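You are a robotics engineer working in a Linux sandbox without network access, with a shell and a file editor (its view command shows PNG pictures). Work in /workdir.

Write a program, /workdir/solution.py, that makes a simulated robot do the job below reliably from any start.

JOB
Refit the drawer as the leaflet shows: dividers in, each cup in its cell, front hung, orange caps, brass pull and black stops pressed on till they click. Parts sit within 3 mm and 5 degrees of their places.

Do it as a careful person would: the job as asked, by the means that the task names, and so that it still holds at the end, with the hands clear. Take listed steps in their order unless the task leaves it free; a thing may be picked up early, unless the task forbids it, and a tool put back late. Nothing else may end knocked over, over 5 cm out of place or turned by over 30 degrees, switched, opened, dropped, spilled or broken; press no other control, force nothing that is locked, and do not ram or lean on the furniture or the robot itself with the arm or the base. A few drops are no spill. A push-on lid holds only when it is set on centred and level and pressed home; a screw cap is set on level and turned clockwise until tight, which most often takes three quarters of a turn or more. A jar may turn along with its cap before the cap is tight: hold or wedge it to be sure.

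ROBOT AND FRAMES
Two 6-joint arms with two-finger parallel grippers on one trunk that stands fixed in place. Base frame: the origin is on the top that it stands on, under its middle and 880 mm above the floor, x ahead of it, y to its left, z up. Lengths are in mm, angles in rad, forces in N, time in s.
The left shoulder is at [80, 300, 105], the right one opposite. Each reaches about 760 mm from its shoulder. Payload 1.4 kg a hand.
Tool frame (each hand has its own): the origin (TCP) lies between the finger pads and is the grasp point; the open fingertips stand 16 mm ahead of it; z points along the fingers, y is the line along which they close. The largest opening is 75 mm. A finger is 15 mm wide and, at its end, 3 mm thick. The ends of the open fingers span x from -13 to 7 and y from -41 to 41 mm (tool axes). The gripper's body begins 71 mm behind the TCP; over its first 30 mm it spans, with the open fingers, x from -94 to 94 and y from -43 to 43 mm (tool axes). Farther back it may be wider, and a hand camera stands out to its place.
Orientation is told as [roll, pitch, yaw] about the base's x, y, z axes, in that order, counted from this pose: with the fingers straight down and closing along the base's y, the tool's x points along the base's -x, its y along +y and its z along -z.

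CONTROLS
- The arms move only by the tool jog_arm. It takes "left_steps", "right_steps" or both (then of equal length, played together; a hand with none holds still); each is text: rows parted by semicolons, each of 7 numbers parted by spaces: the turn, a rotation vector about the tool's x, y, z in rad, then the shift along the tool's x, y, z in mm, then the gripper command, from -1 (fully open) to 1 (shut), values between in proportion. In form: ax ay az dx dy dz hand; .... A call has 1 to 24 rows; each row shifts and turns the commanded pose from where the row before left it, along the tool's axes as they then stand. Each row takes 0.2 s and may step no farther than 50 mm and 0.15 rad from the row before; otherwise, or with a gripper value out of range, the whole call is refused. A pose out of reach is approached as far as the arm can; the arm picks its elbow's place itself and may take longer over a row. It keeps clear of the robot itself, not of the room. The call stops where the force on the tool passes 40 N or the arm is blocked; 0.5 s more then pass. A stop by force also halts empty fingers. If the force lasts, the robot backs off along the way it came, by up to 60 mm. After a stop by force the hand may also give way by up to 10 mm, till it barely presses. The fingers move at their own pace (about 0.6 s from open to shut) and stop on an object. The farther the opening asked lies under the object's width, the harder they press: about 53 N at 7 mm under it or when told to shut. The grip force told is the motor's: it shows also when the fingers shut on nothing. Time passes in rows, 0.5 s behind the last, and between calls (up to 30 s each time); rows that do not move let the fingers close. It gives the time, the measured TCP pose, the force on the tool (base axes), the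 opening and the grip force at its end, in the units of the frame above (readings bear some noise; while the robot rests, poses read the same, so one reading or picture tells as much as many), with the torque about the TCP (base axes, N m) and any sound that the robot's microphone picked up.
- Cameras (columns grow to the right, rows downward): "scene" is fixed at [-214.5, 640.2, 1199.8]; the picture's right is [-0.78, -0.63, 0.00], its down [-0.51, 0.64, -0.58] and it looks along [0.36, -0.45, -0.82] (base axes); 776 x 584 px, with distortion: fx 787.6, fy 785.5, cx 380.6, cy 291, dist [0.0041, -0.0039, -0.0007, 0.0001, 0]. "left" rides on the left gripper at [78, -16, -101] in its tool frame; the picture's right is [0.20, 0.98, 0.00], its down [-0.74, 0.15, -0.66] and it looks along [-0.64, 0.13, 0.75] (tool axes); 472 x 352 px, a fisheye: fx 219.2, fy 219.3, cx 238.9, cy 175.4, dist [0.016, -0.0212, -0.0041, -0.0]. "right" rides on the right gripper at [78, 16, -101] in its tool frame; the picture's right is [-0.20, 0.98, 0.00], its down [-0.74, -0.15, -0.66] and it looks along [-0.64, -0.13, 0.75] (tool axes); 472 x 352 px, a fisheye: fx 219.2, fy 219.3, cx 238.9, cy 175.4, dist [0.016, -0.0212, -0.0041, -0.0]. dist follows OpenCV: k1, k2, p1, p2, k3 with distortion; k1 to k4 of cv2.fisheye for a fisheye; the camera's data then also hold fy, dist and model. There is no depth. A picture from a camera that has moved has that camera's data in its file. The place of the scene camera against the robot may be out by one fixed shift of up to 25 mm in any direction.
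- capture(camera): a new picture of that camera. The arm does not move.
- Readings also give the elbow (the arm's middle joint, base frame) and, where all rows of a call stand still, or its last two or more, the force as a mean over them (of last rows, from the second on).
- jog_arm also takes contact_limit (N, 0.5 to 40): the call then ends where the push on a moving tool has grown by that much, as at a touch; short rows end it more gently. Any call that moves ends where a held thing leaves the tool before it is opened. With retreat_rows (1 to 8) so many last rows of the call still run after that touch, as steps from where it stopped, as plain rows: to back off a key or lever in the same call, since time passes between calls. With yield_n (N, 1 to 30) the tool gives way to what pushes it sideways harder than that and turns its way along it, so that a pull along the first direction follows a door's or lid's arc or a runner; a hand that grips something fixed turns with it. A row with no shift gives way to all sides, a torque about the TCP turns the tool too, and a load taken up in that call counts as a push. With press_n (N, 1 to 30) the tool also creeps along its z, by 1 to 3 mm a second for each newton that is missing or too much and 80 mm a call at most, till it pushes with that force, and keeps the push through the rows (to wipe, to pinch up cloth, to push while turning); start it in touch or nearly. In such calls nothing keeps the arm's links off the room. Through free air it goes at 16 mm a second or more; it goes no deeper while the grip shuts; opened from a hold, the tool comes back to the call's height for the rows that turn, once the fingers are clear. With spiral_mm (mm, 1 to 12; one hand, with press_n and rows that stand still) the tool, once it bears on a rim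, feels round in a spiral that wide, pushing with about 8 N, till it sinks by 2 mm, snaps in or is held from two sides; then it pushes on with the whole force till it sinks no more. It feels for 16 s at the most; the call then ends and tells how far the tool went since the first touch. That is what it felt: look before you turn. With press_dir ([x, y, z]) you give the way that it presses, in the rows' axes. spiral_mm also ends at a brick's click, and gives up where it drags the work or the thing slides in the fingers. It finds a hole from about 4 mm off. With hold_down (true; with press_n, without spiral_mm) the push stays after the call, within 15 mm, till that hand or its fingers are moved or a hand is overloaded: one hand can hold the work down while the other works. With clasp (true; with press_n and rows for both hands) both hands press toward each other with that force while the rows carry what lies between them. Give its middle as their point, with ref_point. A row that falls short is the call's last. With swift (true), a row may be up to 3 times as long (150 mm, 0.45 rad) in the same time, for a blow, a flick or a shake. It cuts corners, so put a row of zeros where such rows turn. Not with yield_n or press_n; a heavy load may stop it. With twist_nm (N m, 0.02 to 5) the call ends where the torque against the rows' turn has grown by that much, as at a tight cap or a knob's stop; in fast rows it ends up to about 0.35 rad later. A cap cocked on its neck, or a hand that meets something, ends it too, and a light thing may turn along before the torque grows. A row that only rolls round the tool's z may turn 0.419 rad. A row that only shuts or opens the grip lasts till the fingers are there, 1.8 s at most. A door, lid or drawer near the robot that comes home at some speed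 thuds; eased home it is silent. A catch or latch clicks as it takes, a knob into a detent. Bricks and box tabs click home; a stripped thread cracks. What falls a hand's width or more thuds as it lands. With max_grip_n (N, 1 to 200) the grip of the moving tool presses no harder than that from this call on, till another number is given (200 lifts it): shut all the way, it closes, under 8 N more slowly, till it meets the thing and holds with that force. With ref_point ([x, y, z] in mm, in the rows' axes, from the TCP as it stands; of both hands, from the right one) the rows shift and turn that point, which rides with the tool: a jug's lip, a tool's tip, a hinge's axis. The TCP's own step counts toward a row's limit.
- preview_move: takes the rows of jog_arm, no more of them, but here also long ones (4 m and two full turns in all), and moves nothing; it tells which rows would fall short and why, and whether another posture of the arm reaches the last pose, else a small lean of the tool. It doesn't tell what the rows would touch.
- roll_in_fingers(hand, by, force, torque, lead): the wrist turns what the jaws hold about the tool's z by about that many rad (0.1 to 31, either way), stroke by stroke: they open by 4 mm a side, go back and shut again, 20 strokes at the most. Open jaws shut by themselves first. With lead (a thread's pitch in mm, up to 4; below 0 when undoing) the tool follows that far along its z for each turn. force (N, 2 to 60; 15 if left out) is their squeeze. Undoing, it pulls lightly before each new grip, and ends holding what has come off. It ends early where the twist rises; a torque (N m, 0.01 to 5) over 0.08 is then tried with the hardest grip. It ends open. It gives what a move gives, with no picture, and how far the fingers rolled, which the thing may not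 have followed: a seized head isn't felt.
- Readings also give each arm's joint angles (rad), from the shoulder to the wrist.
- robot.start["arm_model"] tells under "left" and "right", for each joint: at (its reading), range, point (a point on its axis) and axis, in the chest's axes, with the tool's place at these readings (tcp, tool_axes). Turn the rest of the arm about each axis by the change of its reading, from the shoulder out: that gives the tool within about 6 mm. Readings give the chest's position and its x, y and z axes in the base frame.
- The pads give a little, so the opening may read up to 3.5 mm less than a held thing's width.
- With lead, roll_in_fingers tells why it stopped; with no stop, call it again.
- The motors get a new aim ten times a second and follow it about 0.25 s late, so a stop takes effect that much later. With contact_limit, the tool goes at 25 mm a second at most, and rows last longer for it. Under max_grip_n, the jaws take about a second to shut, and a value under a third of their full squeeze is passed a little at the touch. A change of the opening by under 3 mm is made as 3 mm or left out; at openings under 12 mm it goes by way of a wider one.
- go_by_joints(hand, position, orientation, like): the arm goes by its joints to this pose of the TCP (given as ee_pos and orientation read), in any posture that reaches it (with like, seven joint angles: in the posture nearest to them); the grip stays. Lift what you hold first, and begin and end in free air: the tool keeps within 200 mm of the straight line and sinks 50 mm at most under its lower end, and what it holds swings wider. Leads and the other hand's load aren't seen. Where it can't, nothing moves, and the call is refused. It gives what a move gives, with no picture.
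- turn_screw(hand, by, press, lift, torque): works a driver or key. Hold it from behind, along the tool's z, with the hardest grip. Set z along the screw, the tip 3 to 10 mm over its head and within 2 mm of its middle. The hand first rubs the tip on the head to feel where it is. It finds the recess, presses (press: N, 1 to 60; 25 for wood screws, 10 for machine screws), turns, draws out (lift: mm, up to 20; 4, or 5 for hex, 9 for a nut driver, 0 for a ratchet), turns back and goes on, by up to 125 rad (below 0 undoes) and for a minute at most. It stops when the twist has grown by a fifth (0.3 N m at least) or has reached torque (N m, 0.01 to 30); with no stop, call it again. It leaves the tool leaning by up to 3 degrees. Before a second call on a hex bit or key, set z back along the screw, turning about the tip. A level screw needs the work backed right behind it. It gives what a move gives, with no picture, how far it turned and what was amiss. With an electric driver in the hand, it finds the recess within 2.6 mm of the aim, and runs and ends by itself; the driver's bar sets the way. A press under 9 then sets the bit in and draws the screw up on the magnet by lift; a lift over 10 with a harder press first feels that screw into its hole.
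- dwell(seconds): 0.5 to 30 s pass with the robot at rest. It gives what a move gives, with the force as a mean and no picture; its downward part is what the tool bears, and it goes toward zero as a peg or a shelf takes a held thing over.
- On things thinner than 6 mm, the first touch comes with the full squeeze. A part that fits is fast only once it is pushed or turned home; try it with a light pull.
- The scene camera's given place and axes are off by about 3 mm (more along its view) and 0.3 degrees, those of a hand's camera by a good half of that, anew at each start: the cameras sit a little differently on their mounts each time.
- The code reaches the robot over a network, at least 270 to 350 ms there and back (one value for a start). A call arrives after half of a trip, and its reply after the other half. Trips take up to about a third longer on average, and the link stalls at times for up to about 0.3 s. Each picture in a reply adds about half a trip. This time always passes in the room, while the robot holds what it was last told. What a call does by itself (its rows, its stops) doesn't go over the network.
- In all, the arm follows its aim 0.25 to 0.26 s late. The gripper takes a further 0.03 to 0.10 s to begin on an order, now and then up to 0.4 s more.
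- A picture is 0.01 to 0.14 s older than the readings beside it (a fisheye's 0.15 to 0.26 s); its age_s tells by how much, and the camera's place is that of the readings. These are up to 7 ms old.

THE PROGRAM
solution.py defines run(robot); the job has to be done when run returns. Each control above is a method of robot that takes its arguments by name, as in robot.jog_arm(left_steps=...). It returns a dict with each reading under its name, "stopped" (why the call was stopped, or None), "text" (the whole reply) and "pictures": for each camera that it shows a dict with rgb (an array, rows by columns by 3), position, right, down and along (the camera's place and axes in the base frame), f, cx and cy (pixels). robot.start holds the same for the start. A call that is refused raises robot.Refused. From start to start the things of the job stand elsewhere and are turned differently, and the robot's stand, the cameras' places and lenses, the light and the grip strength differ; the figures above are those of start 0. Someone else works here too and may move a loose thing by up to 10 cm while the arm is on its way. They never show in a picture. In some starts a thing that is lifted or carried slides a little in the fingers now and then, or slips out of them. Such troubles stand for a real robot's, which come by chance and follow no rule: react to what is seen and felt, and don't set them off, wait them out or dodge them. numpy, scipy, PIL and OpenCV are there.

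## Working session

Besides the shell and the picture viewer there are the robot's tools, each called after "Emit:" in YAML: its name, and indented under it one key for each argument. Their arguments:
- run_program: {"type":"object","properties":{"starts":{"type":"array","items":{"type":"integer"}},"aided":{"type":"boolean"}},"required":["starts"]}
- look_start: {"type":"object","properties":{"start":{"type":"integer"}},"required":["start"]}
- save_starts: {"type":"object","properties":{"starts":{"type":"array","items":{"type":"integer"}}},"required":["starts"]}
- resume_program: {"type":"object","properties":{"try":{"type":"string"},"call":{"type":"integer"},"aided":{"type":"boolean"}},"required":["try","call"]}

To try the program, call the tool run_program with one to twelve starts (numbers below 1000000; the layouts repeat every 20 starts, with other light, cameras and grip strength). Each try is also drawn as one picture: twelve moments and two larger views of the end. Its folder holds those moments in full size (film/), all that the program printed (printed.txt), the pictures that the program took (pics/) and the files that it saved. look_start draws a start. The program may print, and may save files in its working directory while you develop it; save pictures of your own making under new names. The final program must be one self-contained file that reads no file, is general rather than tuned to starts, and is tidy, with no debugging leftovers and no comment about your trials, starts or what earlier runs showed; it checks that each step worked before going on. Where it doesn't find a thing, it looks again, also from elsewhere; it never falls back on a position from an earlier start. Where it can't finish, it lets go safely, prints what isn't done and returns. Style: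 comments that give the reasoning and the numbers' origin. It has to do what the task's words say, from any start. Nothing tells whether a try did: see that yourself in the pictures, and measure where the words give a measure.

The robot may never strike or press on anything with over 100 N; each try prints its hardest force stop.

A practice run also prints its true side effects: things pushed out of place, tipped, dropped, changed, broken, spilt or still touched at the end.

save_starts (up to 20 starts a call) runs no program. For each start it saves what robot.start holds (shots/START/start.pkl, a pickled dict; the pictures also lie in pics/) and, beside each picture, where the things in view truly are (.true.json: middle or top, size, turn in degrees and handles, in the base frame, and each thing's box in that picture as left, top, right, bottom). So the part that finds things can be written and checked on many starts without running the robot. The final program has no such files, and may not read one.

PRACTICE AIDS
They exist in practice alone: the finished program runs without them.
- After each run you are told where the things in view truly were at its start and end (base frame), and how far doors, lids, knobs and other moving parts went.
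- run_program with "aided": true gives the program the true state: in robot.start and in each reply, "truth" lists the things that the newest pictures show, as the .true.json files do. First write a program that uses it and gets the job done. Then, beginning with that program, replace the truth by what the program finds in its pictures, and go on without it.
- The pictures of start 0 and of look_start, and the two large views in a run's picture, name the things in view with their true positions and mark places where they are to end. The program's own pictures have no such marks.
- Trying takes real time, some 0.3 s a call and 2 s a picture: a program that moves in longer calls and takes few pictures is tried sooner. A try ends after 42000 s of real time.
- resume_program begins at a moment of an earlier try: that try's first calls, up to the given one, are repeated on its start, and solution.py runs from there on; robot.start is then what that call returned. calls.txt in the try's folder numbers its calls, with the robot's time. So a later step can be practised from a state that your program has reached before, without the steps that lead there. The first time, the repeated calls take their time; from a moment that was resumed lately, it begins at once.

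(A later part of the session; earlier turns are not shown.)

```bash
cd /workdir && cat src/b_kit.py
```

```text
# ---------------------------------------------------------------- the kit
# Sizes are the kit's own, in mm. The kit's frame has its origin on the table under the
# drawer's middle, x toward the drawer's back and z up.

BOARD, FLOOR, RIM = 16.0, 30.0, 85.8        # heights: work board, drawer floor, wall tops
LONG_GROOVES, SHORT_GROOVES = (34, -34), (-90, -30, 30, 90)
FRONT_STUDS = [(-87, -126), (-87, 126)]
BACK_STUDS = [(108, -120), (108, 120)]
FRONT_STUD_TOP, BACK_STUD_TOP = 99.0, 95.0

# The parts' colours in the hand cameras, as logarithms: red over green, blue over green, brightness.
COLOURS = dict(red=(1.07, -0.13, 4.0), blue=(-0.46, 0.54, 4.0), yellow=(0.3, -1.1, 4.3),
               white=(0.05, -0.08, 4.9), orange=(0.47, -0.58, 4.9), black=(0.08, -0.04, 4.1),
               brass=(0.24, -0.64, 4.8), sage=(-0.03, -0.12, 5.2), walnut=(0.33, -0.27, 4.4))
COLOUR_SCATTER = np.array([0.08, 0.1, 0.35])


def spans(half, cuts, width):
    """What is left of -half..half between cuts of this width."""
    ends = [-half] + [c + s * width / 2 for c in sorted(cuts) for s in SIDES] + [half]
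    return list(zip(ends[::2], ends[1::2]))


def make_drawer():
    """200 x 300 inside; 8 mm walls lined with 4 mm plates, whose 6.6 mm gaps are the grooves."""
    drawer = Thing("drawer")
    outline = [(112, 162), (112, -162), (-112, -162), (-112, 162), (112, 162)]
    for z in (24, RIM):
        drawer.line(*[(x, y, z) for x, y in outline])
    drawer.block((-112, 112), (-162, 162), (BOARD, FLOOR))
    for x, y in outline[1:]:
        drawer.line((x, y, 24), (x, y, RIM))
    for s in SIDES:
        drawer.block((104 * s, 112 * s), (-162, 162), (FLOOR, RIM))
        drawer.block((-112, 112), (154 * s, 162 * s), (FLOOR, RIM))
        for a, b in spans(150, SHORT_GROOVES, 6.6):
            drawer.block((100 * s, 104 * s), (a, b), (FLOOR, RIM - 2))
            drawer.line((100 * s, a, RIM - 5), (100 * s, a, FLOOR), (100 * s, b, FLOOR),
                        (100 * s, b, RIM - 5))
            drawer.line((100 * s, a + 3, RIM), (100 * s, b - 3, RIM))
        for a, b in spans(100, LONG_GROOVES, 6.6):
            drawer.block((a, b), (150 * s, 154 * s), (FLOOR, RIM - 2))
            drawer.line((a, 150 * s, RIM - 5), (a, 150 * s, FLOOR), (b, 150 * s, FLOOR),
                        (b, 150 * s, RIM - 5))
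            drawer.line((a + 3, 150 * s, RIM), (b - 3, 150 * s, RIM))
        # The corner blocks that carry the front's studs.
        drawer.block((-100, -75), (114 * s, 150 * s), (FLOOR, RIM))
        drawer.line((-75, 114 * s, FLOOR), (-75, 114 * s, RIM))
        for z in (FLOOR, RIM):
            drawer.line((-100, 114 * s, z), (-75, 114 * s, z), (-75, 150 * s, z))
    for x, y in FRONT_STUDS:
        drawer.post(x, y, (RIM, FRONT_STUD_TOP - 2), 2.9)
    for x, y in BACK_STUDS:
        drawer.post(x, y, (RIM, BACK_STUD_TOP - 2), 2.9)
    return drawer


def make_board():
    """The work board with the blocks that hold the drawer and the leaflet's plinth."""
    board = Thing("board")
    board.block((-147, 323), (-430, 430), (0, BOARD))
    board.line((200, -430, BOARD), (-147, -430, BOARD), (-147, 430, BOARD), (200, 430, BOARD))
    board.block((-1000, 1000), (-1000, 1000), (-50, 0))
    board.block((123, 200), (-200, 200), (BOARD, 61))
    for s in SIDES:
        board.block((-87, -37), (162 * s, 177 * s), (BOARD, 38))
        board.block((43, 93), (162 * s, 177 * s), (BOARD, 38))
        board.block((-122, -112), (85 * s, 135 * s), (BOARD, 25))
    return board


def make_leaflet():
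    """It leans back by 30 degrees; its frame has z up the sheet and x into it."""
    leaflet = Thing("leaflet")
    leaflet.block((0, 60), (-210, 210), (0, 320))
    leaflet.pose = frame((125, 0, 60), (0, np.pi / 6, 0))
    return leaflet


def make_hand(opening):
    """A gripper in its tool frame: wedge fingers that flare on the side away from the camera."""
    hand = Thing("hand")
    for s in SIDES:
        def across(thickness):
            return s * opening / 2, s * (opening / 2 + thickness)
        hand.block((-6, 5), across(3), (16, 0), (-13, 7), across(6), spacing=6)
        hand.block((-13, 7), across(6), (0, -45), (-47, 10), across(19), spacing=8)
        hand.block((-47, 10), across(19), (-45, -72), (-94, 11), across(27), spacing=20)
    hand.block((-94, 3), (-46, 46), (-72, -100), spacing=30)
    hand.block((-76, -12), (-32, 32), (-100, -260), spacing=60)
    return hand


class Part(Thing):
    """A thing to fit. Its frame has z up and its origin in the middle of its underside."""

    def __init__(self, name, size, colour):
        super().__init__(name)
        self.size, self.colour = np.array(size, float), COLOURS[colour]
        # Errors of place are judged at its marks, and its colour at its patches.
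        self.marks = np.array([(i, j, 0) for i in SIDES for j in SIDES]) * self.size / 2
        self.patches = np.vstack([self.marks * share for share in (0, 0.25, 0.5)]) + (0, 0, size[2])
        self.turns = (0, np.pi)         # turns about z that leave it looking the same
        self.squeeze = 200              # N; 200 is the full grip
        self.weight = 0.3               # N
        self.stands = (0,)              # how far above the board it may be stored
        self.holders = Thing("holders")     # what it is stored in, which stays behind
        self.movable = False            # it stands free, so that someone may shift it
        self.push_fit = False
        self.grips = []                 # tool pose in its frame, width between the pads, tilt
        self.found = False              # its pose is known well enough to keep clear of it
        self.known = False              # its pose is measured and it has not been touched since
        self.placed = False

    def add_grips(self, height, ahead, widths, tilts):
        """Grips from above. The point of the pads that is so far ahead of the tool's origin
        comes to this height; widths maps the hand's yaw to the part's width that way."""
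        self.grips += [(hand_pose((0, 0, height), yaw, tilt) @ frame((0, 0, -ahead)), width, tilt)
                       for yaw, width in widths.items() for tilt in tilts]


def make_divider(name, length, notches, notch_z):
    """6 x 36 mm strips with 6.6 mm notches that reach half way, from notch_z."""
    part = Part(name, (length, 6, 36), "walnut")
    part.block((-length / 2, length / 2), (-3, 3), (18, 36 - notch_z))
    for y in (-3, 3):
        part.line((-length / 2, y, notch_z), (-length / 2, y, 36 - notch_z),
                  (length / 2, y, 36 - notch_z), (length / 2, y, notch_z))
    for a, b in spans(length / 2, notches, 6.6):
        part.block((a, b), (-3, 3), (18, notch_z))
        part.line(*[(x, y, notch_z) for x, y in ((a, -3), (b, -3), (b, 3), (a, 3), (a, -3))])
    for x, y in itertools.product(notches, (-3, 3)):
        part.line((x - 3.3, y, notch_z), (x - 3.3, y, 18), (x + 3.3, y, 18), (x + 3.3, y, notch_z))
    for s in SIDES:
        part.line((s * length / 2, -3, 36 - notch_z), (s * length / 2, 3, 36 - notch_z))
    part.patches[:, 2] -= 6
    part.add_grips(27, 0, {0: 6, np.pi: 6}, (0.18, 0.26, 0.35, 0.44))
    return part


def make_cup(colour):
    """Thin-walled, with rounded corners; it narrows by 2.8 mm a side toward its foot."""
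    part = Part(colour + " cup", (60, 52, 52), colour)
    for x, y in ((30, 22), (26, 26)):
        part.block((2.8 - x, x - 2.8), (2.8 - y, y - 2.8), (0, 51), (-x, x), (-y, y))
    for x, y, z in ((30.3, 26.3, 52), (27.8, 23.8, 52), (27.3, 23.3, 0)):
        for s in SIDES:
            part.line((4 - x, s * y, z), (x - 4, s * y, z))
            part.line((s * x, 4 - y, z), (s * x, y - 4, z))
    for i, j in itertools.product(SIDES, SIDES):
        ends = np.linspace((23.4 * i, 19.4 * j, 2), (26.2 * i, 22.2 * j, 50), 4)
        part.posts += [(ends[k:k + 2], 4) for k in range(3)]
    part.squeeze, part.movable = 14, True
    # The fingertips stay above the dividers, whose tops are 16 mm under a seated cup's rim.
    part.add_grips(47, 10, {0: 52, np.pi: 52, np.pi / 2: 60, -np.pi / 2: 60}, (0, 0.15, 0.3, 0.45))
    return part


def make_plug(name, colour, diameter, height, bevel):
    """A cap or a stop: round, with a hole from below."""
    part = Part(name, (diameter, diameter, height), colour)
    part.post(0, 0, (0.5, height - bevel), diameter / 2)
    part.ring(0, 0, 0.3, diameter / 2)
    part.ring(0, 0, height - bevel / 2, (diameter - bevel) / 2)
    part.marks = np.array([(0, 0, 0), (0, 0, height)])
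    part.turns = np.arange(12) * np.pi / 6
    part.weight, part.movable, part.push_fit = 0.05, True, True
    # The fingertips stay 4 mm above its underside, so that they don't land before it is home.
    part.add_grips(9.5, 11, {yaw: diameter for yaw in part.turns}, (0, 0.15, 0.3))
    return part


BRACKET_UNDERSIDE, BRACKET_TOP = 56.8, 59.6     # above the front's lower edge


def make_front():
    """The front panel, with two brackets toward x and two pins for the pull."""
    part = Part("front", (18, 360, 85), "sage")
    part.box((-9, 9), (-180, 180), (0, 85))
    for s in SIDES:
        part.box((9, 44), (115 * s, 137 * s), (BRACKET_UNDERSIDE, BRACKET_TOP))
        part.box((9, 11.5), (115 * s, 137 * s), (BRACKET_TOP, 77))
        part.ring(34, 126 * s, BRACKET_TOP, 3.4)
        part.post(0, 22 * s, (85, 91), 2)
        part.holders.block((-15, 15), (86 * s, 104 * s), (0, 26))
    part.turns, part.weight = (0,), 3.0
    # The fingertips stay above the drawer's front wall, which ends 28 mm under the hung front's top.
    part.add_grips(78, 0, {np.pi / 2: 18, -np.pi / 2: 18}, (0, 0.15, 0.3, 0.45))
    return part


PULL_HOLES, PULL_SEAT = 6.8, 10.0       # where its holes are in x, and its seat above its lips' ends


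def make_pull():
    """A channel with 2.5 mm lips. Its thick half, with two holes, lies on the front's top edge."""
    part = Part("brass pull", (40.4, 72, 15.6), "brass")
    part.block((-20.2, 20.2), (-36, 36), (13, 15.6))
    part.block((-2.5, 20.2), (-36, 36), (PULL_SEAT, 15.6))
    profile = [(-20.2, 15.6), (-20.2, 0), (-17.7, 0), (-17.7, 13), (-2.5, 13), (-2.5, PULL_SEAT),
               (17.7, PULL_SEAT), (17.7, 0), (20.2, 0), (20.2, 15.6), (-20.2, 15.6)]
    for s in SIDES:
        part.block((17.7 * s, 20.2 * s), (-36, 36), (0, 13))
        part.line(*[(x, 36 * s, z) for x, z in profile])
        part.ring(PULL_HOLES, 22 * s, 15.6, 2.6)
        for z in (0, 15.6):
            part.line((20.2 * s, -36, z), (20.2 * s, 36, z))
    part.holders.block((-2, 16), (-30, 30), (-6, PULL_SEAT))
    part.turns, part.weight, part.stands, part.push_fit = (0,), 1.0, (6, 0), True
    part.add_grips(8, 9, {np.pi / 2: 40.4, -np.pi / 2: 40.4}, (-0.3, -0.15, 0, 0.15, 0.3))
    return part
```

```bash
cd /workdir && cat src/c_vision.py
```

```text
# ---------------------------------------------------------------- pictures

def camera_pose(picture):
    pose = frame(picture["position"])
    u, _, vt = np.linalg.svd(np.array([picture["right"], picture["down"], picture["along"]]).T)
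    pose[:3, :3] = u @ vt
    return pose


class Lens:
    """A hand camera's fisheye."""

    def __init__(self, picture):
        self.focal = np.array([picture["f"], picture["fy"]])
        self.centre = np.array([picture["cx"], picture["cy"]])
        self.dist = np.r_[np.asarray(picture["dist"])[::-1], 1]
        self.shape = picture["rgb"].shape[:2]

    def project(self, points):
        off_axis = norm(points[..., :2], axis=-1) + 1e-9
        angle = np.arctan2(off_axis, points[..., 2])
        bounded = np.minimum(angle, 1.2)            # the polynomial folds back farther out
        scale = angle * np.polyval(self.dist, bounded ** 2) / off_axis
        return points[..., :2] * scale[..., None] * self.focal + self.centre

    def mask(self, hand, mount):
        """The pixels that show the room: inside the image circle and beside the own hand."""
        covered = np.zeros(self.shape, np.uint8)
        weights = np.linspace(0, 1, 5)[:, None, None, None]
        for corners in carry(inv(mount), hand.corners):
            filled = (corners[:, None] * weights + corners[None] * (1 - weights)).reshape(-1, 3)
            cv2.fillConvexPoly(covered, cv2.convexHull(self.project(filled).astype(np.int32)), 1)
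        free = np.zeros(self.shape, np.uint8)
        cv2.circle(free, tuple(int(v) for v in self.centre), 228, 1, -1)
        free[:2] = free[-2:] = free[:, :2] = free[:, -2:] = 0
        return (free > 0) & (cv2.dilate(covered, np.ones((5, 5), np.uint8)) == 0)


class View:
    """A camera at a pose in the kit's frame, with or without a picture."""

    def __init__(self, lens, pose, mask, rgb=None):
        self.lens, self.pose, self.mask = lens, pose, mask
        if rgb is not None:
            # Logarithms make a contrast the same in light and shade; colour counts double,
            # since shadows change it little.
            self.logs = np.log(rgb.astype(np.float32) + 12)
            self.tones = 2 * self.logs - self.logs.mean(2, keepdims=True)

    def pixels(self, points):
        return self.lens.project((points - self.pose[:3, 3]) @ self.pose[:3, :3])

    def shows(self, points, solids):
        """Which points are in the picture with nothing in front of them."""
        column, row = np.rint(self.pixels(points)).astype(int).T
        seen = self.mask[row.clip(0, self.mask.shape[0] - 1), column.clip(0, self.mask.shape[1] - 1)]
        seen[seen] = ~hidden(points[seen], self.pose[:3, 3], solids)
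        return seen

    def detail(self, points):
        """How well it shows level edges at these points: best from 150 mm or less, straight above."""
        rays = self.pose[:3, 3] - points
        distance = norm(rays, axis=-1)
        return np.minimum(150 / distance, 1) * np.maximum(rays[..., 2], 0) / distance

    def visible_edges(self, things, solids):
        edges = np.concatenate([thing.edges(self.pose[:3, 3]) for thing in things])
        for share in (0.15, 0.85):
            edges = edges[self.shows(edges[:, 0] * share + edges[:, 1] * (1 - share), solids)]
        return edges[norm(self.pixels(edges[:, 0]) - self.pixels(edges[:, 1]), axis=1) > 2]

    def slopes(self, edges, centre):
        """Per edge piece: pixels that it moves sideways for each mm and rad of a motion about
        centre, its normal in the picture, and a weight that grows with its length there."""
        along = self.pixels(edges[:, 1]) - self.pixels(edges[:, 0])
        length = norm(along, axis=1) + 1e-9
        normal = along[:, ::-1] * (-1, 1) / length[:, None]
        middle = edges.mean(1)
        moves = self.pixels(middle[:, None] + 0.01 * np.eye(3)) - self.pixels(middle)[:, None]
        slope = (moves * normal[:, None]).sum(2) / 0.01
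        return np.hstack([slope, np.cross(middle - centre, slope)]), normal, np.minimum(length / 12, 1)

    def contrasts(self, edges, normal, reach, step):
        """Per edge piece: the contrast across it at offsets from -reach to reach pixels."""
        shares = np.linspace(0.12, 0.88, 7)[:, None]
        spots = self.pixels(edges[:, :1] * (1 - shares) + edges[:, 1:] * shares)
        offsets = np.arange(-reach - 1, reach + 1.01, step)
        grid = (spots[:, :, None] + offsets[:, None] * normal[:, None, None]).astype(np.float32)
        if not len(edges):
            return np.zeros((0, len(offsets) - round(2 / step)))
        tones = cv2.remap(self.tones, grid.reshape(-1, len(offsets), 2), None, cv2.INTER_CUBIC,
                          borderMode=cv2.BORDER_REPLICATE).reshape(*grid.shape[:3], 3).mean(1)
        span = round(2 / step)
        return norm(tones[:, span:] - tones[:, :-span], axis=2) / np.sqrt(3)


PIXEL_NOISE = 0.5       # how well one edge piece is located, in pixels


def probe(sights, move, centre, reach, step):
    """Slopes, weights and contrasts of the edges of all sights (view, edges) after a motion."""
    found = []
    for view, edges in sights:
        edges = carry(move, edges)
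        slopes, normal, weight = view.slopes(edges, centre)
        found.append((slopes, weight, view.contrasts(edges, normal, reach, step)))
    return [np.concatenate(column) for column in zip(*found)]


def rough_fit(sights, centre, spread):
    """Search the motions that the covariance spread allows, from blurred to sharp contrasts."""
    root = np.linalg.cholesky(spread)
    slopes = np.concatenate([view.slopes(edges, centre)[0] for view, edges in sights]) @ root
    blur = np.percentile(norm(slopes, axis=1), 80)
    reach = int(np.clip(3 * blur + 10, 12, 45))
    _, weight, contrast = probe(sights, np.eye(4), centre, reach, 1.0)
    contrast = contrast / (contrast + 0.15)         # a faint edge counts nearly like a strong one
    slopes, rows = slopes.astype(np.float32), np.arange(len(slopes)) * (2 * reach + 1)
    tries, scatter = RNG.normal(size=(3000, 6)).astype(np.float32), 0.5
    for width in np.geomspace(np.clip(blur / 3, 1, 3), 0.7, 7):
        ridge = gaussian_filter1d(contrast, width, axis=1)
        ridge = (ridge - uniform_filter1d(ridge, 21, axis=1)) * weight[:, None] * width
        ridge[:, [0, -1]] = 0
        offsets = (tries @ slopes.T + (reach + 0.5)).astype(np.int32).clip(0, 2 * reach)
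        score = ridge.ravel()[rows + offsets].sum(1) - 0.15 * (tries ** 2).sum(1)
        best = tries[np.argsort(-score)[:80]]
        noise = RNG.normal(size=(1600, 6)) * RNG.uniform(0.1, 1, (1600, 1)) * scatter
        tries = np.concatenate([best, np.repeat(best, 20, 0) + noise]).astype(np.float32)
        scatter *= 0.62
    return root @ best[0]


def register(sights, centre, spread):
    """Find the motion about centre that lays the edges on those in the pictures.

    Gives the motion (shift and turn), the information that the pictures hold about it, and how
    many edge pieces have found a partner, out of how many.
    """
    if sum(len(edges) for _, edges in sights) < 4:
        return np.zeros(6), np.zeros((6, 6)), 0.0, 0.0
    step = rough_fit(sights, centre, spread)
    for widths in ((1.5, 1.2, 1.0), (0.8, 0.6, 0.6, 0.6)):
        slopes, weight, contrast = probe(sights, motion(step, centre), centre + step[:3], 5, 0.5)
        before, here, after = contrast[:, :-2], contrast[:, 1:-1], contrast[:, 2:]
        peak = (here > before) & (here >= after) & (here > 0.03)
        shift = 0.5 * (before - after) / np.minimum(before - 2 * here + after, -1e-9)
        place = (np.arange(1, contrast.shape[1] - 1) + np.where(peak, shift, 0)) * 0.5 - 5
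        strength = np.where(peak, here / (here + 0.12), 0)
        rows, more = np.arange(len(slopes)), np.zeros(6)
        for width in widths:
            odds = strength * np.exp(-0.5 * ((place - (slopes @ more)[:, None]) / width) ** 2)
            partner = odds.argmax(1)
            trust = weight * odds[rows, partner] ** 2 / (odds.sum(1) + 1e-9)
            information = slopes.T @ (slopes * trust[:, None]) / PIXEL_NOISE ** 2
            pull = slopes.T @ (trust * place[rows, partner]) / PIXEL_NOISE ** 2
            more = np.linalg.solve(information + inv(spread), pull - inv(spread) @ step)
        step = gap(frame(centre), frame(centre + step[:3] + more[:3], more[3:]) @ frame(turn=step[3:]))
    return step, information, trust.sum(), weight.sum()


def spread_of(shifts, turns, axes=np.eye(3)):
    """The covariance of a pose with these standard errors along and about the given axes."""
    both = np.kron(np.eye(2), axes)
    return both @ np.diag(np.r_[shifts, turns] ** 2) @ both.T



CELL = 1.5      # mm per cell of a map
MAP = np.stack(np.meshgrid(np.arange(384) * CELL - 280, np.arange(640) * CELL - 480, indexing="ij"), -1)


def edge_map(views, height):
    """The edges that the views show on a level plane; only those at that height add up.

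    An edge is a complex number with twice its normal's angle, so that its sign doesn't matter.
    """
    points, total, weights = np.dstack([MAP, np.full(MAP.shape[:2], height)]), 0, 0.5
    for view in views:
        pixels = view.pixels(points).astype(np.float32)
        tones = cv2.GaussianBlur(cv2.remap(view.tones, pixels, None, cv2.INTER_LINEAR), (0, 0), 0.7)
        along_x, along_y = np.gradient(tones, axis=(0, 1))
        edges = ((along_x + 1j * along_y) ** 2).mean(2)
        weight = view.detail(points) * cv2.remap(view.mask.astype(np.uint8), pixels, None, cv2.INTER_NEAREST)
        total, weights = total + weight * edges / (np.abs(edges) + 0.05 ** 2), weights + weight
    return total / weights


def matches(edges, outline, yaws, count):
    """The likeliest places (x, y, yaw) of an outline of level edge pieces on a map, with scores."""
    spectrum, scores = fft2(edges.astype(np.complex64)), []
    shares = np.linspace(0.05, 0.95, 10)[:, None, None]
    for yaw in yaws:
        turned = carry(upright(0, 0, 0, yaw), outline)
        along = (turned[:, 1] - turned[:, 0]) @ (1, 1j, 0)
        cells = np.rint((turned[:, 0] * shares + turned[:, 1] * (1 - shares)) / CELL).astype(int)
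        stamp = np.zeros(edges.shape, np.complex64)
        np.add.at(stamp, (cells[..., 0], cells[..., 1]), np.tile(-along ** 2 / np.abs(along), (10, 1)))
        scores.append(ifft2(spectrum * fft2(stamp).conj()).real / (10 * np.abs(along).sum()))
    best = np.max(scores, 0)
    peaks = np.argwhere(best == maximum_filter(best, 9))
    peaks = peaks[np.argsort(-best[tuple(peaks.T)])[:count]]
    return [(*MAP[i, j], yaws[np.argmax([score[i, j] for score in scores])], best[i, j]) for i, j in peaks]


def colour_at(points, views, solids):
    """The middling colour at some points, as logarithms: red and blue over green, brightness."""
    samples = [np.zeros((0, 3))]
    for view in views:
        column, row = np.rint(view.pixels(points[view.shows(points, solids)])).astype(int).T
        samples.append(view.logs[row, column])
    samples = np.concatenate(samples) @ np.array([(1, -1, 0), (0, -1, 1), (1 / 3, 1 / 3, 1 / 3)]).T
    return np.median(samples, 0) if len(samples) else np.full(3, np.nan)
```

```bash
cd /workdir && cat src/d_arm.py
```

```text
# ---------------------------------------------------------------- arms

JOINTS = [0, 1, 3, 4, 5, 6]     # the readings' third angle is always zero
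ROW_TIME = 0.2

# Per joint, from the shoulder out.
STIFFNESS = np.array([85, 85, 85, 10, 10, 10]) * 1e3        # N mm per rad of command error
FRICTION = np.array([6, 17, 15, 12, 11, 10]) * 1e-3         # rad of command error before it moves
PLAY = np.array([2.9, 0.8, 0.5, 1.7, 1.7, 2.3]) * 1e-3      # rad that the link trails the motor
DELAY = np.array([0.08, 0.08, 0.08, 0.2, 0.2, 0.2])         # s that it trails a moving command
RUN_UP = np.array([14, 0, 0, 0, -24, 24]) * 1e-3            # rad, for joints that a descent leaves still

# What the pictures teach about an arm, and how far each figure may be out at first: the base's
# shift and turn against the kit, the joints' zeros, their sag per 100 mm of the hand's lever,
# the camera's seat, and an error of each joint that holds only near the present posture.
BASE, ZERO, SAG, SEAT, NEAR = (slice(i, i + 6) for i in range(0, 30, 6))
DOUBT = np.array([30, 30, 8, 0.02, 0.02, 0.08] + [0.01, 0.02, 0.02, 0.045, 0.045, 0.045]
                 + [1e-4, 0.004, 0.004, 0.015, 0.015, 0.005] + [1.5, 1.5, 2, 0.003, 0.003, 0.003]
                 + [0.0015, 0.0015, 0.0015, 0.0025, 0.0025, 0.0025])
VIEW_NOISE = spread_of([0.15] * 3, [0.001] * 3)     # what the edge model itself is out by


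class Arm:
    """One arm. Its angles are the motors' readings, less the play."""

    def __init__(self, robot, side):
        self.robot, self.side, self.sign = robot, side, 1 if side == "left" else -1
        start, model = robot.start, robot.start["arm_model"][side]
        chest = np.array(start["chest position"])
        self.rest = np.array(model["at"])[JOINTS]
        self.limits = np.array(model["range"])[JOINTS].T
        self.points = np.array(model["point"])[JOINTS] + chest
        self.axes = np.array(model["axis"])[JOINTS]
        self.axes /= norm(self.axes, axis=1, keepdims=True)
        self.screws = np.zeros((6, 4, 4))
        self.screws[:, :3, :3] = np.cross(np.eye(3), self.axes[:, None])
        self.screws[:, :3, 3] = np.cross(self.points, self.axes)
        self.rest_tool = frame(model["tcp"] + chest, turn_of(np.array(model["tool_axes"]).T))
        self.lens = Lens(start["pictures"][side])
        self.mount = inv(self.told_pose(start)) @ camera_pose(start["pictures"][side])
        self.state, self.spread = np.zeros(30), np.diag(DOUBT ** 2)
        self.state[0] = -300        # first guess: the drawer is amid the space that both hands reach
        self.motors, self.play = np.array(start[side + "_joint angles"])[JOINTS], np.zeros(6)
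        # Per joint, how far the command must lead: a part for either way, and one that changes
        # sign with the way. Their spread is in units of one move's scatter.
        self.leads = np.stack([np.zeros(6), FRICTION + PLAY], 1)
        self.lead_spread = np.tile(np.diag([2.0, 0.7]), (6, 1, 1))
        self.tie, self.ties, self.settled = self.mount, 0, False
        self.load, self.in_hand, self.hand_opening = None, None, None
        self.forearm = Thing("forearm")
        self.forearm.block((-40, 300), (-45, 45), (-45, 70), spacing=60)
        self.read(start)
        self.command, self.synced, self.asked_opening = self.motors, False, self.opening
        self.seen_at = self.home = self.angles

    # -- kinematics

    def chain(self, angles):
        """The model's tool pose and Jacobian in the robot's frame, and the joints' places."""
        change = (angles - self.rest)[..., None, None]
        steps = (np.eye(4) + np.sin(change) * self.screws
                 + (1 - np.cos(change)) * (self.screws @ self.screws))
        links = [steps[..., 0, :, :]]
        for joint in range(1, 6):
            links.append(links[-1] @ steps[..., joint, :, :])
        tool, links = links[-1] @ self.rest_tool, np.stack(links, -3)
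        axes = (links[..., :3, :3] @ self.axes[..., None])[..., 0]
        places = carry(links, self.points[:, None])[..., 0, :]
        slopes = np.concatenate([np.cross(axes, tool[..., None, :3, 3] - places), axes], -1)
        return tool, np.swapaxes(slopes, -1, -2), places

    def model(self, angles):
        return self.chain(angles)[0]

    def tool(self, angles=None, state=None):
        """Where the tool truly is, in the kit's frame, by what the pictures have taught."""
        angles = self.angles if angles is None else angles
        state = self.state if state is None else state
        levers = (self.chain(angles)[1][..., 2, :] - self.chain(self.rest)[1][2]) / 100
        true = angles + state[..., ZERO] + state[..., SAG] * levers + state[..., NEAR]
        return self.base(state) @ self.model(true)

    @staticmethod
    def base(state):
        return frame(turn=state[..., 3:6]) @ frame(state[..., :3])

    def seat(self, state=None):
        seat = (self.state if state is None else state)[..., SEAT]
        return self.mount @ frame(seat[..., :3], seat[..., 3:])

    def camera(self, state=None):
        return self.tool(state=state) @ self.seat(state)

    def slopes(self, angles):
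        """The Jacobian in the kit's axes."""
        return np.kron(np.eye(2), self.base(self.state)[:3, :3]) @ self.chain(angles + self.state[ZERO])[1]

    def solve(self, pose, guess=None):
        """Angles that put the tool at pose; not a number where there are none."""
        if guess is None:
            # Turn the resting posture toward the pose, and its last joint to the pose's yaw.
            local = inv(self.base(self.state)) @ pose
            offset = carry(local, np.array([[-44.0, 0, -180]]))[..., 0, :] - self.points[0]
            bearing = np.arctan2(offset[..., 1], offset[..., 0])
            yaw = np.arctan2(-local[..., 0, 1], local[..., 1, 1])
            guess = np.broadcast_to(self.rest, bearing.shape + (6,)).copy()
            guess[..., 0] = bearing * self.axes[0, 2]
            guess[..., 5] = (yaw - bearing + np.pi) % (2 * np.pi) - np.pi
        angles = np.broadcast_to(guess, pose.shape[:-2] + (6,)).copy()
        for _ in range(16):
            error = gap(self.tool(angles), pose)[..., None]
            step = np.linalg.solve(self.slopes(angles) + 1e-9 * np.eye(6), error)[..., 0]
            size = np.abs(step).max(-1, keepdims=True)
            angles += step * np.minimum(1, 0.4 / (size + 1e-12))
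            if size.max() < 2e-5:
                break
        return np.where(size < 1e-3, angles, np.nan)

    def margin(self, angles):
        """How far the nearest joint is from its limit; -1 where there are no angles."""
        free = np.minimum(angles - self.limits[0], self.limits[1] - angles).min(-1)
        return np.nan_to_num(free, nan=-1.0)

    def elbow_room(self, angles):
        """Roughly, the mm that hand and camera have to spare from the own base and upper arm."""
        tool, _, places = self.chain(angles)
        points = carry(tool, np.array([(0, 0, -100), self.mount[:3, 3]]))
        spare = []
        for low, high in ((places[..., 0, :] * (1, 1, 0), places[..., 1, :]),
                          (places[..., 1, :], places[..., 2, :])):
            bone, offset = (high - low)[..., None, :], points - low[..., None, :]
            share = ((offset * bone).sum(-1) / (bone ** 2).sum(-1)).clip(0, 1)
            spare.append((norm(offset - share[..., None] * bone, axis=-1) - (115, 70)).min(-1))
        return np.minimum(*spare)

    # -- learning from pictures

    def camera_slopes(self):
        return gap(self.camera(), self.camera(self.state + 1e-5 * np.eye(30))).T / 1e-5

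    def camera_spread(self):
        """Let the near errors fade with the way gone, and tell how unsure the camera's pose is."""
        keep = np.ones(30)
        keep[NEAR] = np.exp(-norm(self.angles - self.seen_at) / 0.6 - 0.03)
        self.state, self.seen_at = self.state * keep, self.angles
        self.spread = self.spread * np.outer(keep, keep) + np.diag(DOUBT ** 2 * (1 - keep ** 2))
        slopes = self.camera_slopes()
        return slopes @ self.spread @ slopes.T + VIEW_NOISE

    def learn(self, camera, information):
        """A Kalman step, given the camera's likeliest pose after a picture."""
        before = self.state
        for _ in range(3):
            slopes = self.camera_slopes()
            spread = slopes @ self.spread @ slopes.T + VIEW_NOISE
            gain = self.spread @ slopes.T @ inv(spread)
            self.state = before + gain @ (gap(self.camera(), camera) + slopes @ (self.state - before))
        self.spread = self.spread - gain @ (spread - inv(inv(spread) + information)) @ gain.T
        self.update_bodies()

    # -- readings

    def told_pose(self, reply):
        turn = Rotation.from_euler("xyz", reply[self.side + "_orientation"]).as_rotvec()
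        return frame(reply[self.side + "_ee_pos"], turn) @ DOWN

    def read(self, reply):
        self.opening = reply[self.side + "_opening"]
        self.read_pose(self.told_pose(reply), np.array(reply[self.side + "_joint angles"])[JOINTS])

    def read_pose(self, told, motors):
        """Take the motors' angles from the told pose, which is steadier than their own readings."""
        for _ in range(3):
            tool, slopes, _ = self.chain(motors)
            motors = motors + np.linalg.solve(slopes, gap(tool, told))
        self.play = np.clip(self.play + motors - self.motors, -PLAY, PLAY)
        self.motors, self.angles = motors, motors - self.play
        self.update_bodies()

    def update_bodies(self):
        opening = round(self.opening)
        if opening != self.hand_opening:
            self.hand_opening, self.hand = opening, self.shape(opening)
            self.mask = self.lens.mask(make_hand(opening), self.mount)
        self.hand.pose = self.tool()
        elbow, wrist = carry(self.base(self.state), self.chain(self.angles)[2][2:4])
        x, y, z = wrist - elbow
        self.forearm.pose = upright(*elbow, np.arctan2(y, x)) @ frame(turn=(0, -np.arctan2(z, np.hypot(x, y)), 0))
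        if self.load:
            self.load.pose = self.hand.pose @ self.in_hand

    def bodies(self):
        return [self.hand, self.forearm]

    def shape(self, opening):
        """The gripper with its camera, a 20 mm cube on a stick."""
        hand = make_hand(opening)
        x, y, z = self.mount[:3, 3]
        hand.block((x - 13, x + 15), (y - 13, y + 13), (z + 9, z - 19), spacing=30)
        return hand

    def snap(self):
        """A picture. Its camera's place is the newest reading, by way of their mean tie at rest."""
        picture = self.robot.capture(camera=self.side)["pictures"][self.side]
        camera = camera_pose(picture)
        if self.settled:
            self.ties += 1
            step = gap(self.tie, inv(self.model(self.motors)) @ camera) / self.ties
            self.tie = motion(step, self.tie[:3, 3]) @ self.tie
        self.read_pose(camera @ inv(self.tie), self.motors)
        self.settled = False
        return picture["rgb"]

    # -- moving

    def rows(self, commands):
        poses = self.model(np.vstack([self.command, commands]))
        steps = inv(poses[:-1]) @ poses[1:]
        grip = np.full((len(steps), 1), np.clip(1 - self.asked_opening / 37.5, -1, 1))
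        table = np.hstack([turn_of(steps[:, :3, :3]), steps[:, :3, 3], grip])
        return {self.side + "_steps": "; ".join(" ".join("%.5f" % v for v in row) for row in table)}

    def can_follow(self, path):
        """Ask the robot, which knows best where it would meet itself."""
        try:
            return "fall short" not in self.robot.preview_move(**self.rows(path))["text"]
        except self.robot.Refused:
            return False

    def send(self, commands, **options):
        """Command these motor angles, one set a row. Gives the replies' text."""
        ends = np.vstack([self.command, np.clip(commands, *(self.limits + [[0.002], [-0.002]]))])
        steps = gap(self.model(ends[:-1]), self.model(ends[1:]))
        rows = np.maximum(norm(steps[:, :3], axis=1) / 46, norm(steps[:, 3:], axis=1) / 0.14)
        commands, text = np.vstack([np.linspace(a, b, int(n) + 2)[1:]   # a row's limits: 50, 0.15
                                    for a, b, n in zip(ends, ends[1:], rows)]), ""
        for first in range(0, len(commands), 24):
            chunk = commands[first:first + 24]
            try:
                reply = self.robot.jog_arm(**self.rows(chunk), **options)
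            except self.robot.Refused as refusal:
                raise Setback("a move was refused: %s" % refusal)
            self.command, self.settled = chunk[-1], False
            self.read(reply)
            text += reply["text"]
            if reply["stopped"] or "short" in reply["text"]:
                self.command, self.synced = self.motors, False
                raise Setback("the %s arm stopped: %s" % (self.side, reply["stopped"] or "no reach"))
        return text

    def sync(self):
        """In free air: set the command outright, since rows only tell changes of it."""
        pose = self.model(self.motors)
        turn = Rotation.from_matrix((pose @ DOWN)[:3, :3]).as_euler("xyz")
        try:
            reply = self.robot.go_by_joints(hand=self.side, position=pose[:3, 3].tolist(),
                                            orientation=turn.tolist(),
                                            like=np.insert(self.motors, 2, 0).tolist())
        except self.robot.Refused:
            return
        self.command, self.synced = self.motors, True
        self.read(reply)

    def bearing(self, angles, force):
        """The command's lead that makes the soft joints push with force (N, kit's axes)."""
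        return (np.swapaxes(self.slopes(angles)[..., :3, :], -1, -2) @ force[..., None])[..., 0] / STIFFNESS

    def follow(self, path, speed, settle=3, push=0.0, free=True):
        """Move along a path of angles, commanding ahead of friction and weight.

        speed (mm/s) and push (N, downward) hold for the whole path or for each of its points.
        The error left by a move through free air teaches how far ahead to command next time.
        """
        path = np.vstack([self.angles, path])
        # The way of the farthest point of the hand or of a divider, about 200 mm out.
        steps = gap(self.model(path[:-1]), self.model(path[1:]))
        ways = np.maximum(norm(steps[:, :3], axis=1), np.abs(np.diff(path, axis=0)).max(1) * 250)
        times = np.r_[0, np.cumsum(ways / speed + 1e-6)]
        # An even pace with soft ends; these last longer for a fast move.
        even = np.ones(int(np.ceil(times[-1] / ROW_TIME)))
        eased = np.r_[0, np.cumsum(np.convolve(even, np.ones(2 + 2 * (np.min(speed) > 50))))]
        eased *= times[-1] / eased[-1]
        aims = np.stack([np.interp(eased, times, column) for column in path.T], 1)
        pushes = np.interp(eased, times[1:], np.broadcast_to(push, len(ways))) - self.weight()
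        pace = np.vstack([aims[2:] - aims[:-2], np.zeros(6)]) / (2 * ROW_TIME)
        senses, sense, anchor, turned = [], np.zeros(6), aims[0].copy(), aims[0].copy()
        for aim in np.vstack([aims[2:], aims[-1]]):
            moving = (np.abs(aim - anchor) > 2e-3) | ((aim - anchor) * sense > 0)
            turned = np.where(moving & (np.sign(aim - anchor) != sense), anchor, turned)
            sense, anchor = np.where(moving, np.sign(aim - anchor), sense), np.where(moving, aim, anchor)
            senses.append(sense)
        commands = (aims[1:] + self.leads[:, 0] + np.array(senses) * self.leads[:, 1] + DELAY * pace
                    + self.bearing(aims[1:], pushes[1:, None] * (0, 0, -1)))
        text = self.send(np.vstack([commands] + [commands[-1]] * settle))
        # The readings miss a turn back within the call, which takes up the play anew.
        sense = np.where(np.abs(aims[-1] - turned) > 8e-3, sense, 0)
        self.play = np.where(sense != 0, sense * PLAY, self.play)
        self.read_pose(self.model(self.motors), self.motors)
        self.lead_spread[:, 0, 0] += (norm(path[-1] - path[0]) / 0.8) ** 2 + 0.06
        self.settled = settle >= 3
        if free and self.settled:
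            basis = np.stack([np.abs(sense), sense], 1)
            pull = (self.lead_spread @ basis[..., None])[..., 0]
            gain = pull / ((pull * basis).sum(1, keepdims=True) + 1)
            self.leads += gain * np.clip(aims[-1] - self.angles, -0.025, 0.025)[:, None]
            self.lead_spread -= gain[:, :, None] * pull[:, None]
        return text

    def weight(self):
        return self.load.weight if self.load else 0.0

    def reach(self, poses):
        """The angles, near the present ones, for these tool poses."""
        path = self.solve(np.array(poses), self.angles)
        if self.margin(path).min() < 0:
            raise Setback("the %s arm cannot reach" % self.side)
        return path

    def slide(self, pose, speed, **options):
        """Go straight to a tool pose."""
        here = self.tool()
        step = gap(here, pose)
        shares = np.linspace(0, 1, int(norm(step[:3]) / 8) + 2)[1:, None]
        poses = frame(here[:3, 3] + shares * step[:3], shares * step[3:]) @ frame(-here[:3, 3]) @ here
        return self.follow(self.reach(poses), speed, **options)

    def approach(self, pose, onward=0.0, speed=9, free=True):
        """Come down on a tool pose, and go on down by onward at speed.

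        Small corrections are lost in the friction. So each joint takes a run-up, always from
        the same side, and trails its command as it did the time before.
        """
        heights = np.r_[8, np.linspace(0, -onward, int(np.ceil(onward / 8)) + 1)]
        path = self.reach([raised(pose, height) for height in heights])
        path[0] += RUN_UP
        return self.follow(path, np.r_[30, 16, [speed] * (len(path) - 2)], free=free)

    def relax(self):
        """Put each command in the middle of its joint's friction, so that nothing presses."""
        slack = self.angles + self.leads[:, 0] + self.bearing(self.angles, np.array([0, 0, self.weight()]))
        count = int(np.abs(slack - self.command).max() / 0.04) + 1
        return self.send(np.linspace(self.command, slack, count + 1)[1:])

    def set_opening(self, opening, **options):
        self.asked_opening = opening
        return self.send(np.array([self.command] * 3), **options)
```

```bash
cd /workdir && cat src/e_bench.py
```

```text
# ---------------------------------------------------------------- looking and planning

LIMIT_MARGIN = 0.07     # rad kept from the joints' limits, for the commands that run ahead
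TRANSIT_ROOM = 14       # mm kept from everything on fast moves
FAST, SLOW = 160, 16    # mm/s: through free air, and close to the work
GOOD_VIEW, FAIR_VIEW = 0.33, 0.26   # shares of the edges found; a wrong pose gets up to about 0.2


def resting_doubt(part, shift):
    """A part that stands on something can hardly tilt or change its height."""
    shift = shift * np.ones(2)
    return spread_of((*shift, 0.4), (0.004, 0.004, 2 * shift.min() / part.size.max()), part.pose[:3, :3])


class Bench:
    """What is known of the kit and both arms, and how to look and move among it."""

    def __init__(self, robot, parts):
        self.arms = self.left, self.right = Arm(robot, "left"), Arm(robot, "right")
        self.fixed = [make_drawer(), make_board(), make_leaflet()]
        self.parts = parts

    def other(self, arm):
        return self.right if arm is self.left else self.left

    def obstacles(self, arm, but=()):
        """The solids around an arm, not counting its own hand."""
        things = self.fixed + [part for part in self.parts if part.found] + self.other(arm).bodies()
        return solids_of([thing for thing in things if thing not in but])

    def screens(self, arm, part):
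        """What may hide a part's edges from an arm's camera, the part itself included."""
        return np.concatenate([self.obstacles(arm, but=[part]), part.solids()])

    def no_go(self, arm):
        """The obstacles, and the 100 mm round each part that someone may have shifted."""
        solids = [self.obstacles(arm, but=[arm.load])]
        for part in self.parts:
            if part.found and part.movable and not part.placed and part is not arm.load:
                zone, (x, y, z) = Thing("zone"), part.pose[:3, 3]
                zone.block((x - 130, x + 130), (y - 130, y + 130), (0, z + part.size[2]), spacing=300)
                solids.append(zone.solids())
        return np.concatenate(solids)

    # -- pictures

    def look(self, arm):
        """Take a picture, and correct the arm's model by where the known things are in it."""
        rgb = arm.snap()
        spread = arm.camera_spread()
        view = View(arm.lens, arm.camera(), arm.mask, rgb)
        fit, pose, information = self.locate(arm, view, spread)
        if fit < GOOD_VIEW:
            # Try from other poses that the doubt allows; this is how the kit is first found.
            start, tries = view.pose, 60 if spread[0, 0] > 10 ** 2 else 6
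            for step in RNG.multivariate_normal(np.zeros(6), spread, tries):
                view.pose = motion(step, start[:3, 3]) @ start
                fit, pose, information = max((fit, pose, information),
                                             self.locate(arm, view, spread), key=lambda f: f[0])
                if fit >= GOOD_VIEW:
                    break
        view.located = fit >= FAIR_VIEW
        if view.located:
            arm.learn(pose, information)
        view.pose, view.arm = pose if view.located else arm.camera(), arm
        return view

    def locate(self, arm, view, spread):
        """The camera's pose that fits the picture best, searched near the view's present one."""
        landmarks = self.fixed + [part for part in self.parts if part.known]
        solids, pose = self.obstacles(arm), view.pose
        # One search reaches about 8 mm and 0.04 rad; after a long step, search again.
        scale = np.minimum(1, np.array([8, 8, 8, 0.04, 0.04, 0.04]) / np.sqrt(np.diag(spread)))
        spread = spread * np.outer(scale, scale)
        for _ in range(1 if scale.min() == 1 else 2):
            sights = [(view, view.visible_edges(landmarks, solids))]
            step, information, matched, total = register(sights, view.pose[:3, 3], spread)
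            view.pose = inv(motion(step, view.pose[:3, 3])) @ view.pose
        view.pose, pose = pose, view.pose
        return matched / (total + 10), pose, information     # a few edges fit anywhere

    def measure(self, part, views, spread):
        """Fit a part's pose to the views; spread is the doubt about it. Gives how well it fits."""
        sights = [(view, view.visible_edges([part], self.screens(view.arm, part))) for view in views]
        step, _, matched, total = register(sights, part.pose[:3, 3], spread)
        part.pose = motion(step, part.pose[:3, 3]) @ part.pose
        for arm in self.arms:
            if arm.load is part:
                arm.in_hand = inv(arm.hand.pose) @ part.pose
        return matched / (total + 0.5)

    def detect(self, twins, views):
        """Find parts of one kind: by the outline of their tops, their colour, then all their edges."""
        part, tries = twins[0], []
        top = part.lines[(part.lines[..., 2] > part.size[2] - 1.5).all(1)]
        yaws = np.arange(0, np.pi, 3 * CELL / part.size.max()) if len(part.turns) <= 2 else [0]
        solids = solids_of(self.fixed + [one for one in self.parts if one.found])
        for stand in part.stands:
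            edges = edge_map(views, BOARD + stand + top[..., 2].mean())
            for x, y, yaw, score in matches(edges, top, yaws, 20 + 8 * len(twins)):
                for flip in (0, np.pi) if len(part.turns) == 1 else (0,):
                    part.pose = upright(x, y, BOARD + stand, yaw + flip)
                    patches = carry(part.pose, part.patches)
                    near = [view for view in views if view.detail(patches).mean() > 0.15]
                    strangeness = norm((colour_at(patches, near, solids) - part.colour) / COLOUR_SCATTER)
                    if strangeness < 3.5 and room(patches, solids).min() > 0:
                        # An outline's ends are short, so its place along its length is vague.
                        self.measure(part, near, resting_doubt(part, np.maximum(part.size[:2] / 25, 2)))
                        fit = self.measure(part, near, resting_doubt(part, 1))
                        tries.append((fit + score / 4 - strangeness / 50, fit, part.pose))
                        DBG.append((part.name, score, fit, strangeness, part.pose))
        twins = list(twins)
        for _, fit, pose in sorted(tries, key=lambda one: -one[0]):
            if twins and fit > FAIR_VIEW and room(carry(pose, part.patches), solids).min() > 3:
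                twin = twins.pop()
                twin.pose, twin.found, twin.known = pose, True, True
                solids = np.concatenate([solids, twin.solids()])

    def postures(self, arm, tools, sweep=0):
        """Those of the tool poses that an arm can take in free air, and its angles there.

        The other hand is to have room to go down by sweep.
        """
        angles = arm.solve(tools)
        usable = np.flatnonzero(arm.margin(angles) > LIMIT_MARGIN)
        usable = usable[arm.elbow_room(angles[usable]) > 10]
        skins = carry(tools[usable], arm.hand.skin)
        clear = room(skins, self.no_go(arm)).min(1) > TRANSIT_ROOM + 6
        for height in (0, sweep / 2, sweep):
            clear &= room(skins + (0, 0, height), solids_of(self.other(arm).bodies())).min(1) > 45
        return tools[usable[clear]], angles[usable[clear]]

    def look_from(self, arm, choices):
        """Look from the first of these postures that there is a way to."""
        for angles in choices[:6]:
            path = self.route(arm, angles)
            if path is not None:
                self.travel(arm, path)
                return self.look(arm)
        raise Setback("the %s arm finds no place to look from" % arm.side)

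    def view_of(self, arm, part, spread, views=(), sweep=0):
        """Look at a part from where that adds most to the views of it."""
        count = 3000
        centre = carry(part.pose, part.size[None] * (0, 0, 0.5))[0]
        tools = hand_pose((0, 0, 0), RNG.uniform(-np.pi, np.pi, count), RNG.uniform(-0.3, 0.7, count))
        # The part is to appear beside or below the fingers, 130 to 320 mm away.
        spots = RNG.uniform((-1.1, -0.7, 1), (1.1, 0.4, 1), (count, 3))
        spots *= RNG.uniform(130, 320, (count, 1)) / norm(spots, axis=1, keepdims=True)
        tools[:, :3, 3] = centre - carry(tools @ arm.seat(), spots[:, None])[:, 0]
        # Each arm stays on its own side, so that they never cross.
        tools, angles = self.postures(arm, tools[(tools[:, 1, 3] - centre[1]) * arm.sign > -60], sweep)
        solids = {one: self.screens(one, part) for one in self.arms}

        def told(view, owner):
            slopes, _, weight = view.slopes(view.visible_edges([part], solids[owner]), part.pose[:3, 3])
            return slopes.T @ (slopes * weight[:, None])

        known, costs = inv(spread) + sum(told(view, view.arm) for view in views), []
        for tool, way in zip(tools, norm(angles - arm.angles, axis=1)):
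            doubt = np.diag(inv(known + told(View(arm.lens, tool @ arm.seat(), arm.mask), arm)))
            error = np.sqrt(doubt[:3].sum() + doubt[3:].sum() * (part.size.max() / 3) ** 2)
            costs.append(error * (1 + 0.15 * way))
        return self.look_from(arm, angles[np.argsort(costs)])

    def scout(self, arm, spots, views):
        """Look down on the spots that the views have shown least, from above all parts."""
        count = 2500
        points = RNG.uniform((-150, -30, 145), (200, 420, 190), (count, 3)) * (1, arm.sign, 1)
        tools, angles = self.postures(arm, hand_pose(points, RNG.uniform(-np.pi, np.pi, count),
                                                     RNG.uniform(-0.3, 0.4, count)))
        solids, rim = solids_of(self.fixed), self.fixed[0].lines.mean(1)[::4]
        shown = np.array([view.detail(spots) * view.shows(spots, solids) for view in views])
        eyes, gains = np.array([view.pose[:3, 3] for view in views]), []
        for tool, way in zip(tools, norm(angles - arm.angles, axis=1)):
            view = View(arm.lens, tool @ arm.seat(), arm.mask)
            # A second picture from nearly the same place tells little.
            seen = (0.4 + 4 * np.exp(-norm(eyes - view.pose[:3, 3], axis=1) / 50)) @ shown
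            gain = np.sqrt(seen + view.detail(spots) * view.shows(spots, solids)) - np.sqrt(seen)
            # Without the drawer in it, a picture cannot be located.
            gains.append(gain.sum() * min(view.shows(rim, solids).sum() / 30, 1) ** 2 / (1 + 0.1 * way))
        return self.look_from(arm, angles[np.argsort(gains)[::-1]])

    # -- routes

    def route(self, arm, goal):
        """A path of angles to goal that keeps hand and load clear, or None.

        It is the straight one, bent by two sine waves per joint, which a random search adapts.
        """
        skin = arm.hand.skin
        if arm.load:
            skin = np.vstack([skin, carry(arm.in_hand, arm.load.skin)])
        solids, start = self.no_go(arm), arm.angles
        span = norm(goal - start)
        shares = np.linspace(0, 1, int(np.clip(span / 0.08, 8, 23)))[:, None]
        waves = np.sin(np.pi * shares * (1, 2))
        straight = start + shares * (goal - start)
        low = np.minimum(arm.limits[0] + LIMIT_MARGIN, np.minimum(start, goal))
        high = np.maximum(arm.limits[1] - LIMIT_MARGIN, np.maximum(start, goal))

        def spare(paths):
            return np.stack([room(carry(arm.tool(paths), skin), solids).min(-1) - TRANSIT_ROOM,
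                             arm.elbow_room(paths) / 2], -1)

        # Where an end is tight, the path may be as tight near that end.
        ends = np.minimum(spare(straight[[0, -1]]) - 1, 0)
        fade = np.clip(1 - shares * span / 0.5, 0, 1)
        allowed = np.minimum(ends[0] * fade, ends[1] * fade[::-1])
        bends, scatter = np.zeros((1, 2, 6)), np.array([0.25, 0.2, 0.2, 0.25, 0.2, 0.45])
        for _ in range(9):
            paths = np.clip(straight + waves @ bends, low, high)
            short = np.maximum(allowed - spare(paths), 0)
            order = np.argsort(short.sum((1, 2)) + 8 * norm(bends, axis=(1, 2)))
            if short[order[0]].max() < 1:
                break
            best = bends[order[:4]]
            noise = RNG.normal(size=(32, 2, 6)) * scatter * [[1], [0.5]]
            bends, scatter = np.concatenate([best, best[RNG.integers(len(best), size=32)] + noise]), scatter * 0.8
        path, short = paths[order[0], 1:], short[order[0]]
        return path if short[:, 0].max() < TRANSIT_ROOM / 3 and arm.can_follow(path) else None

    def travel(self, arm, path):
        if path is None:
            raise Setback("the %s arm finds no clear way" % arm.side)
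        if not arm.synced:
            arm.sync()
        arm.follow(path, FAST, settle=1)

    def go(self, arm, angles):
        if norm(angles - arm.angles) > 0.03:
            self.travel(arm, self.route(arm, angles))
```

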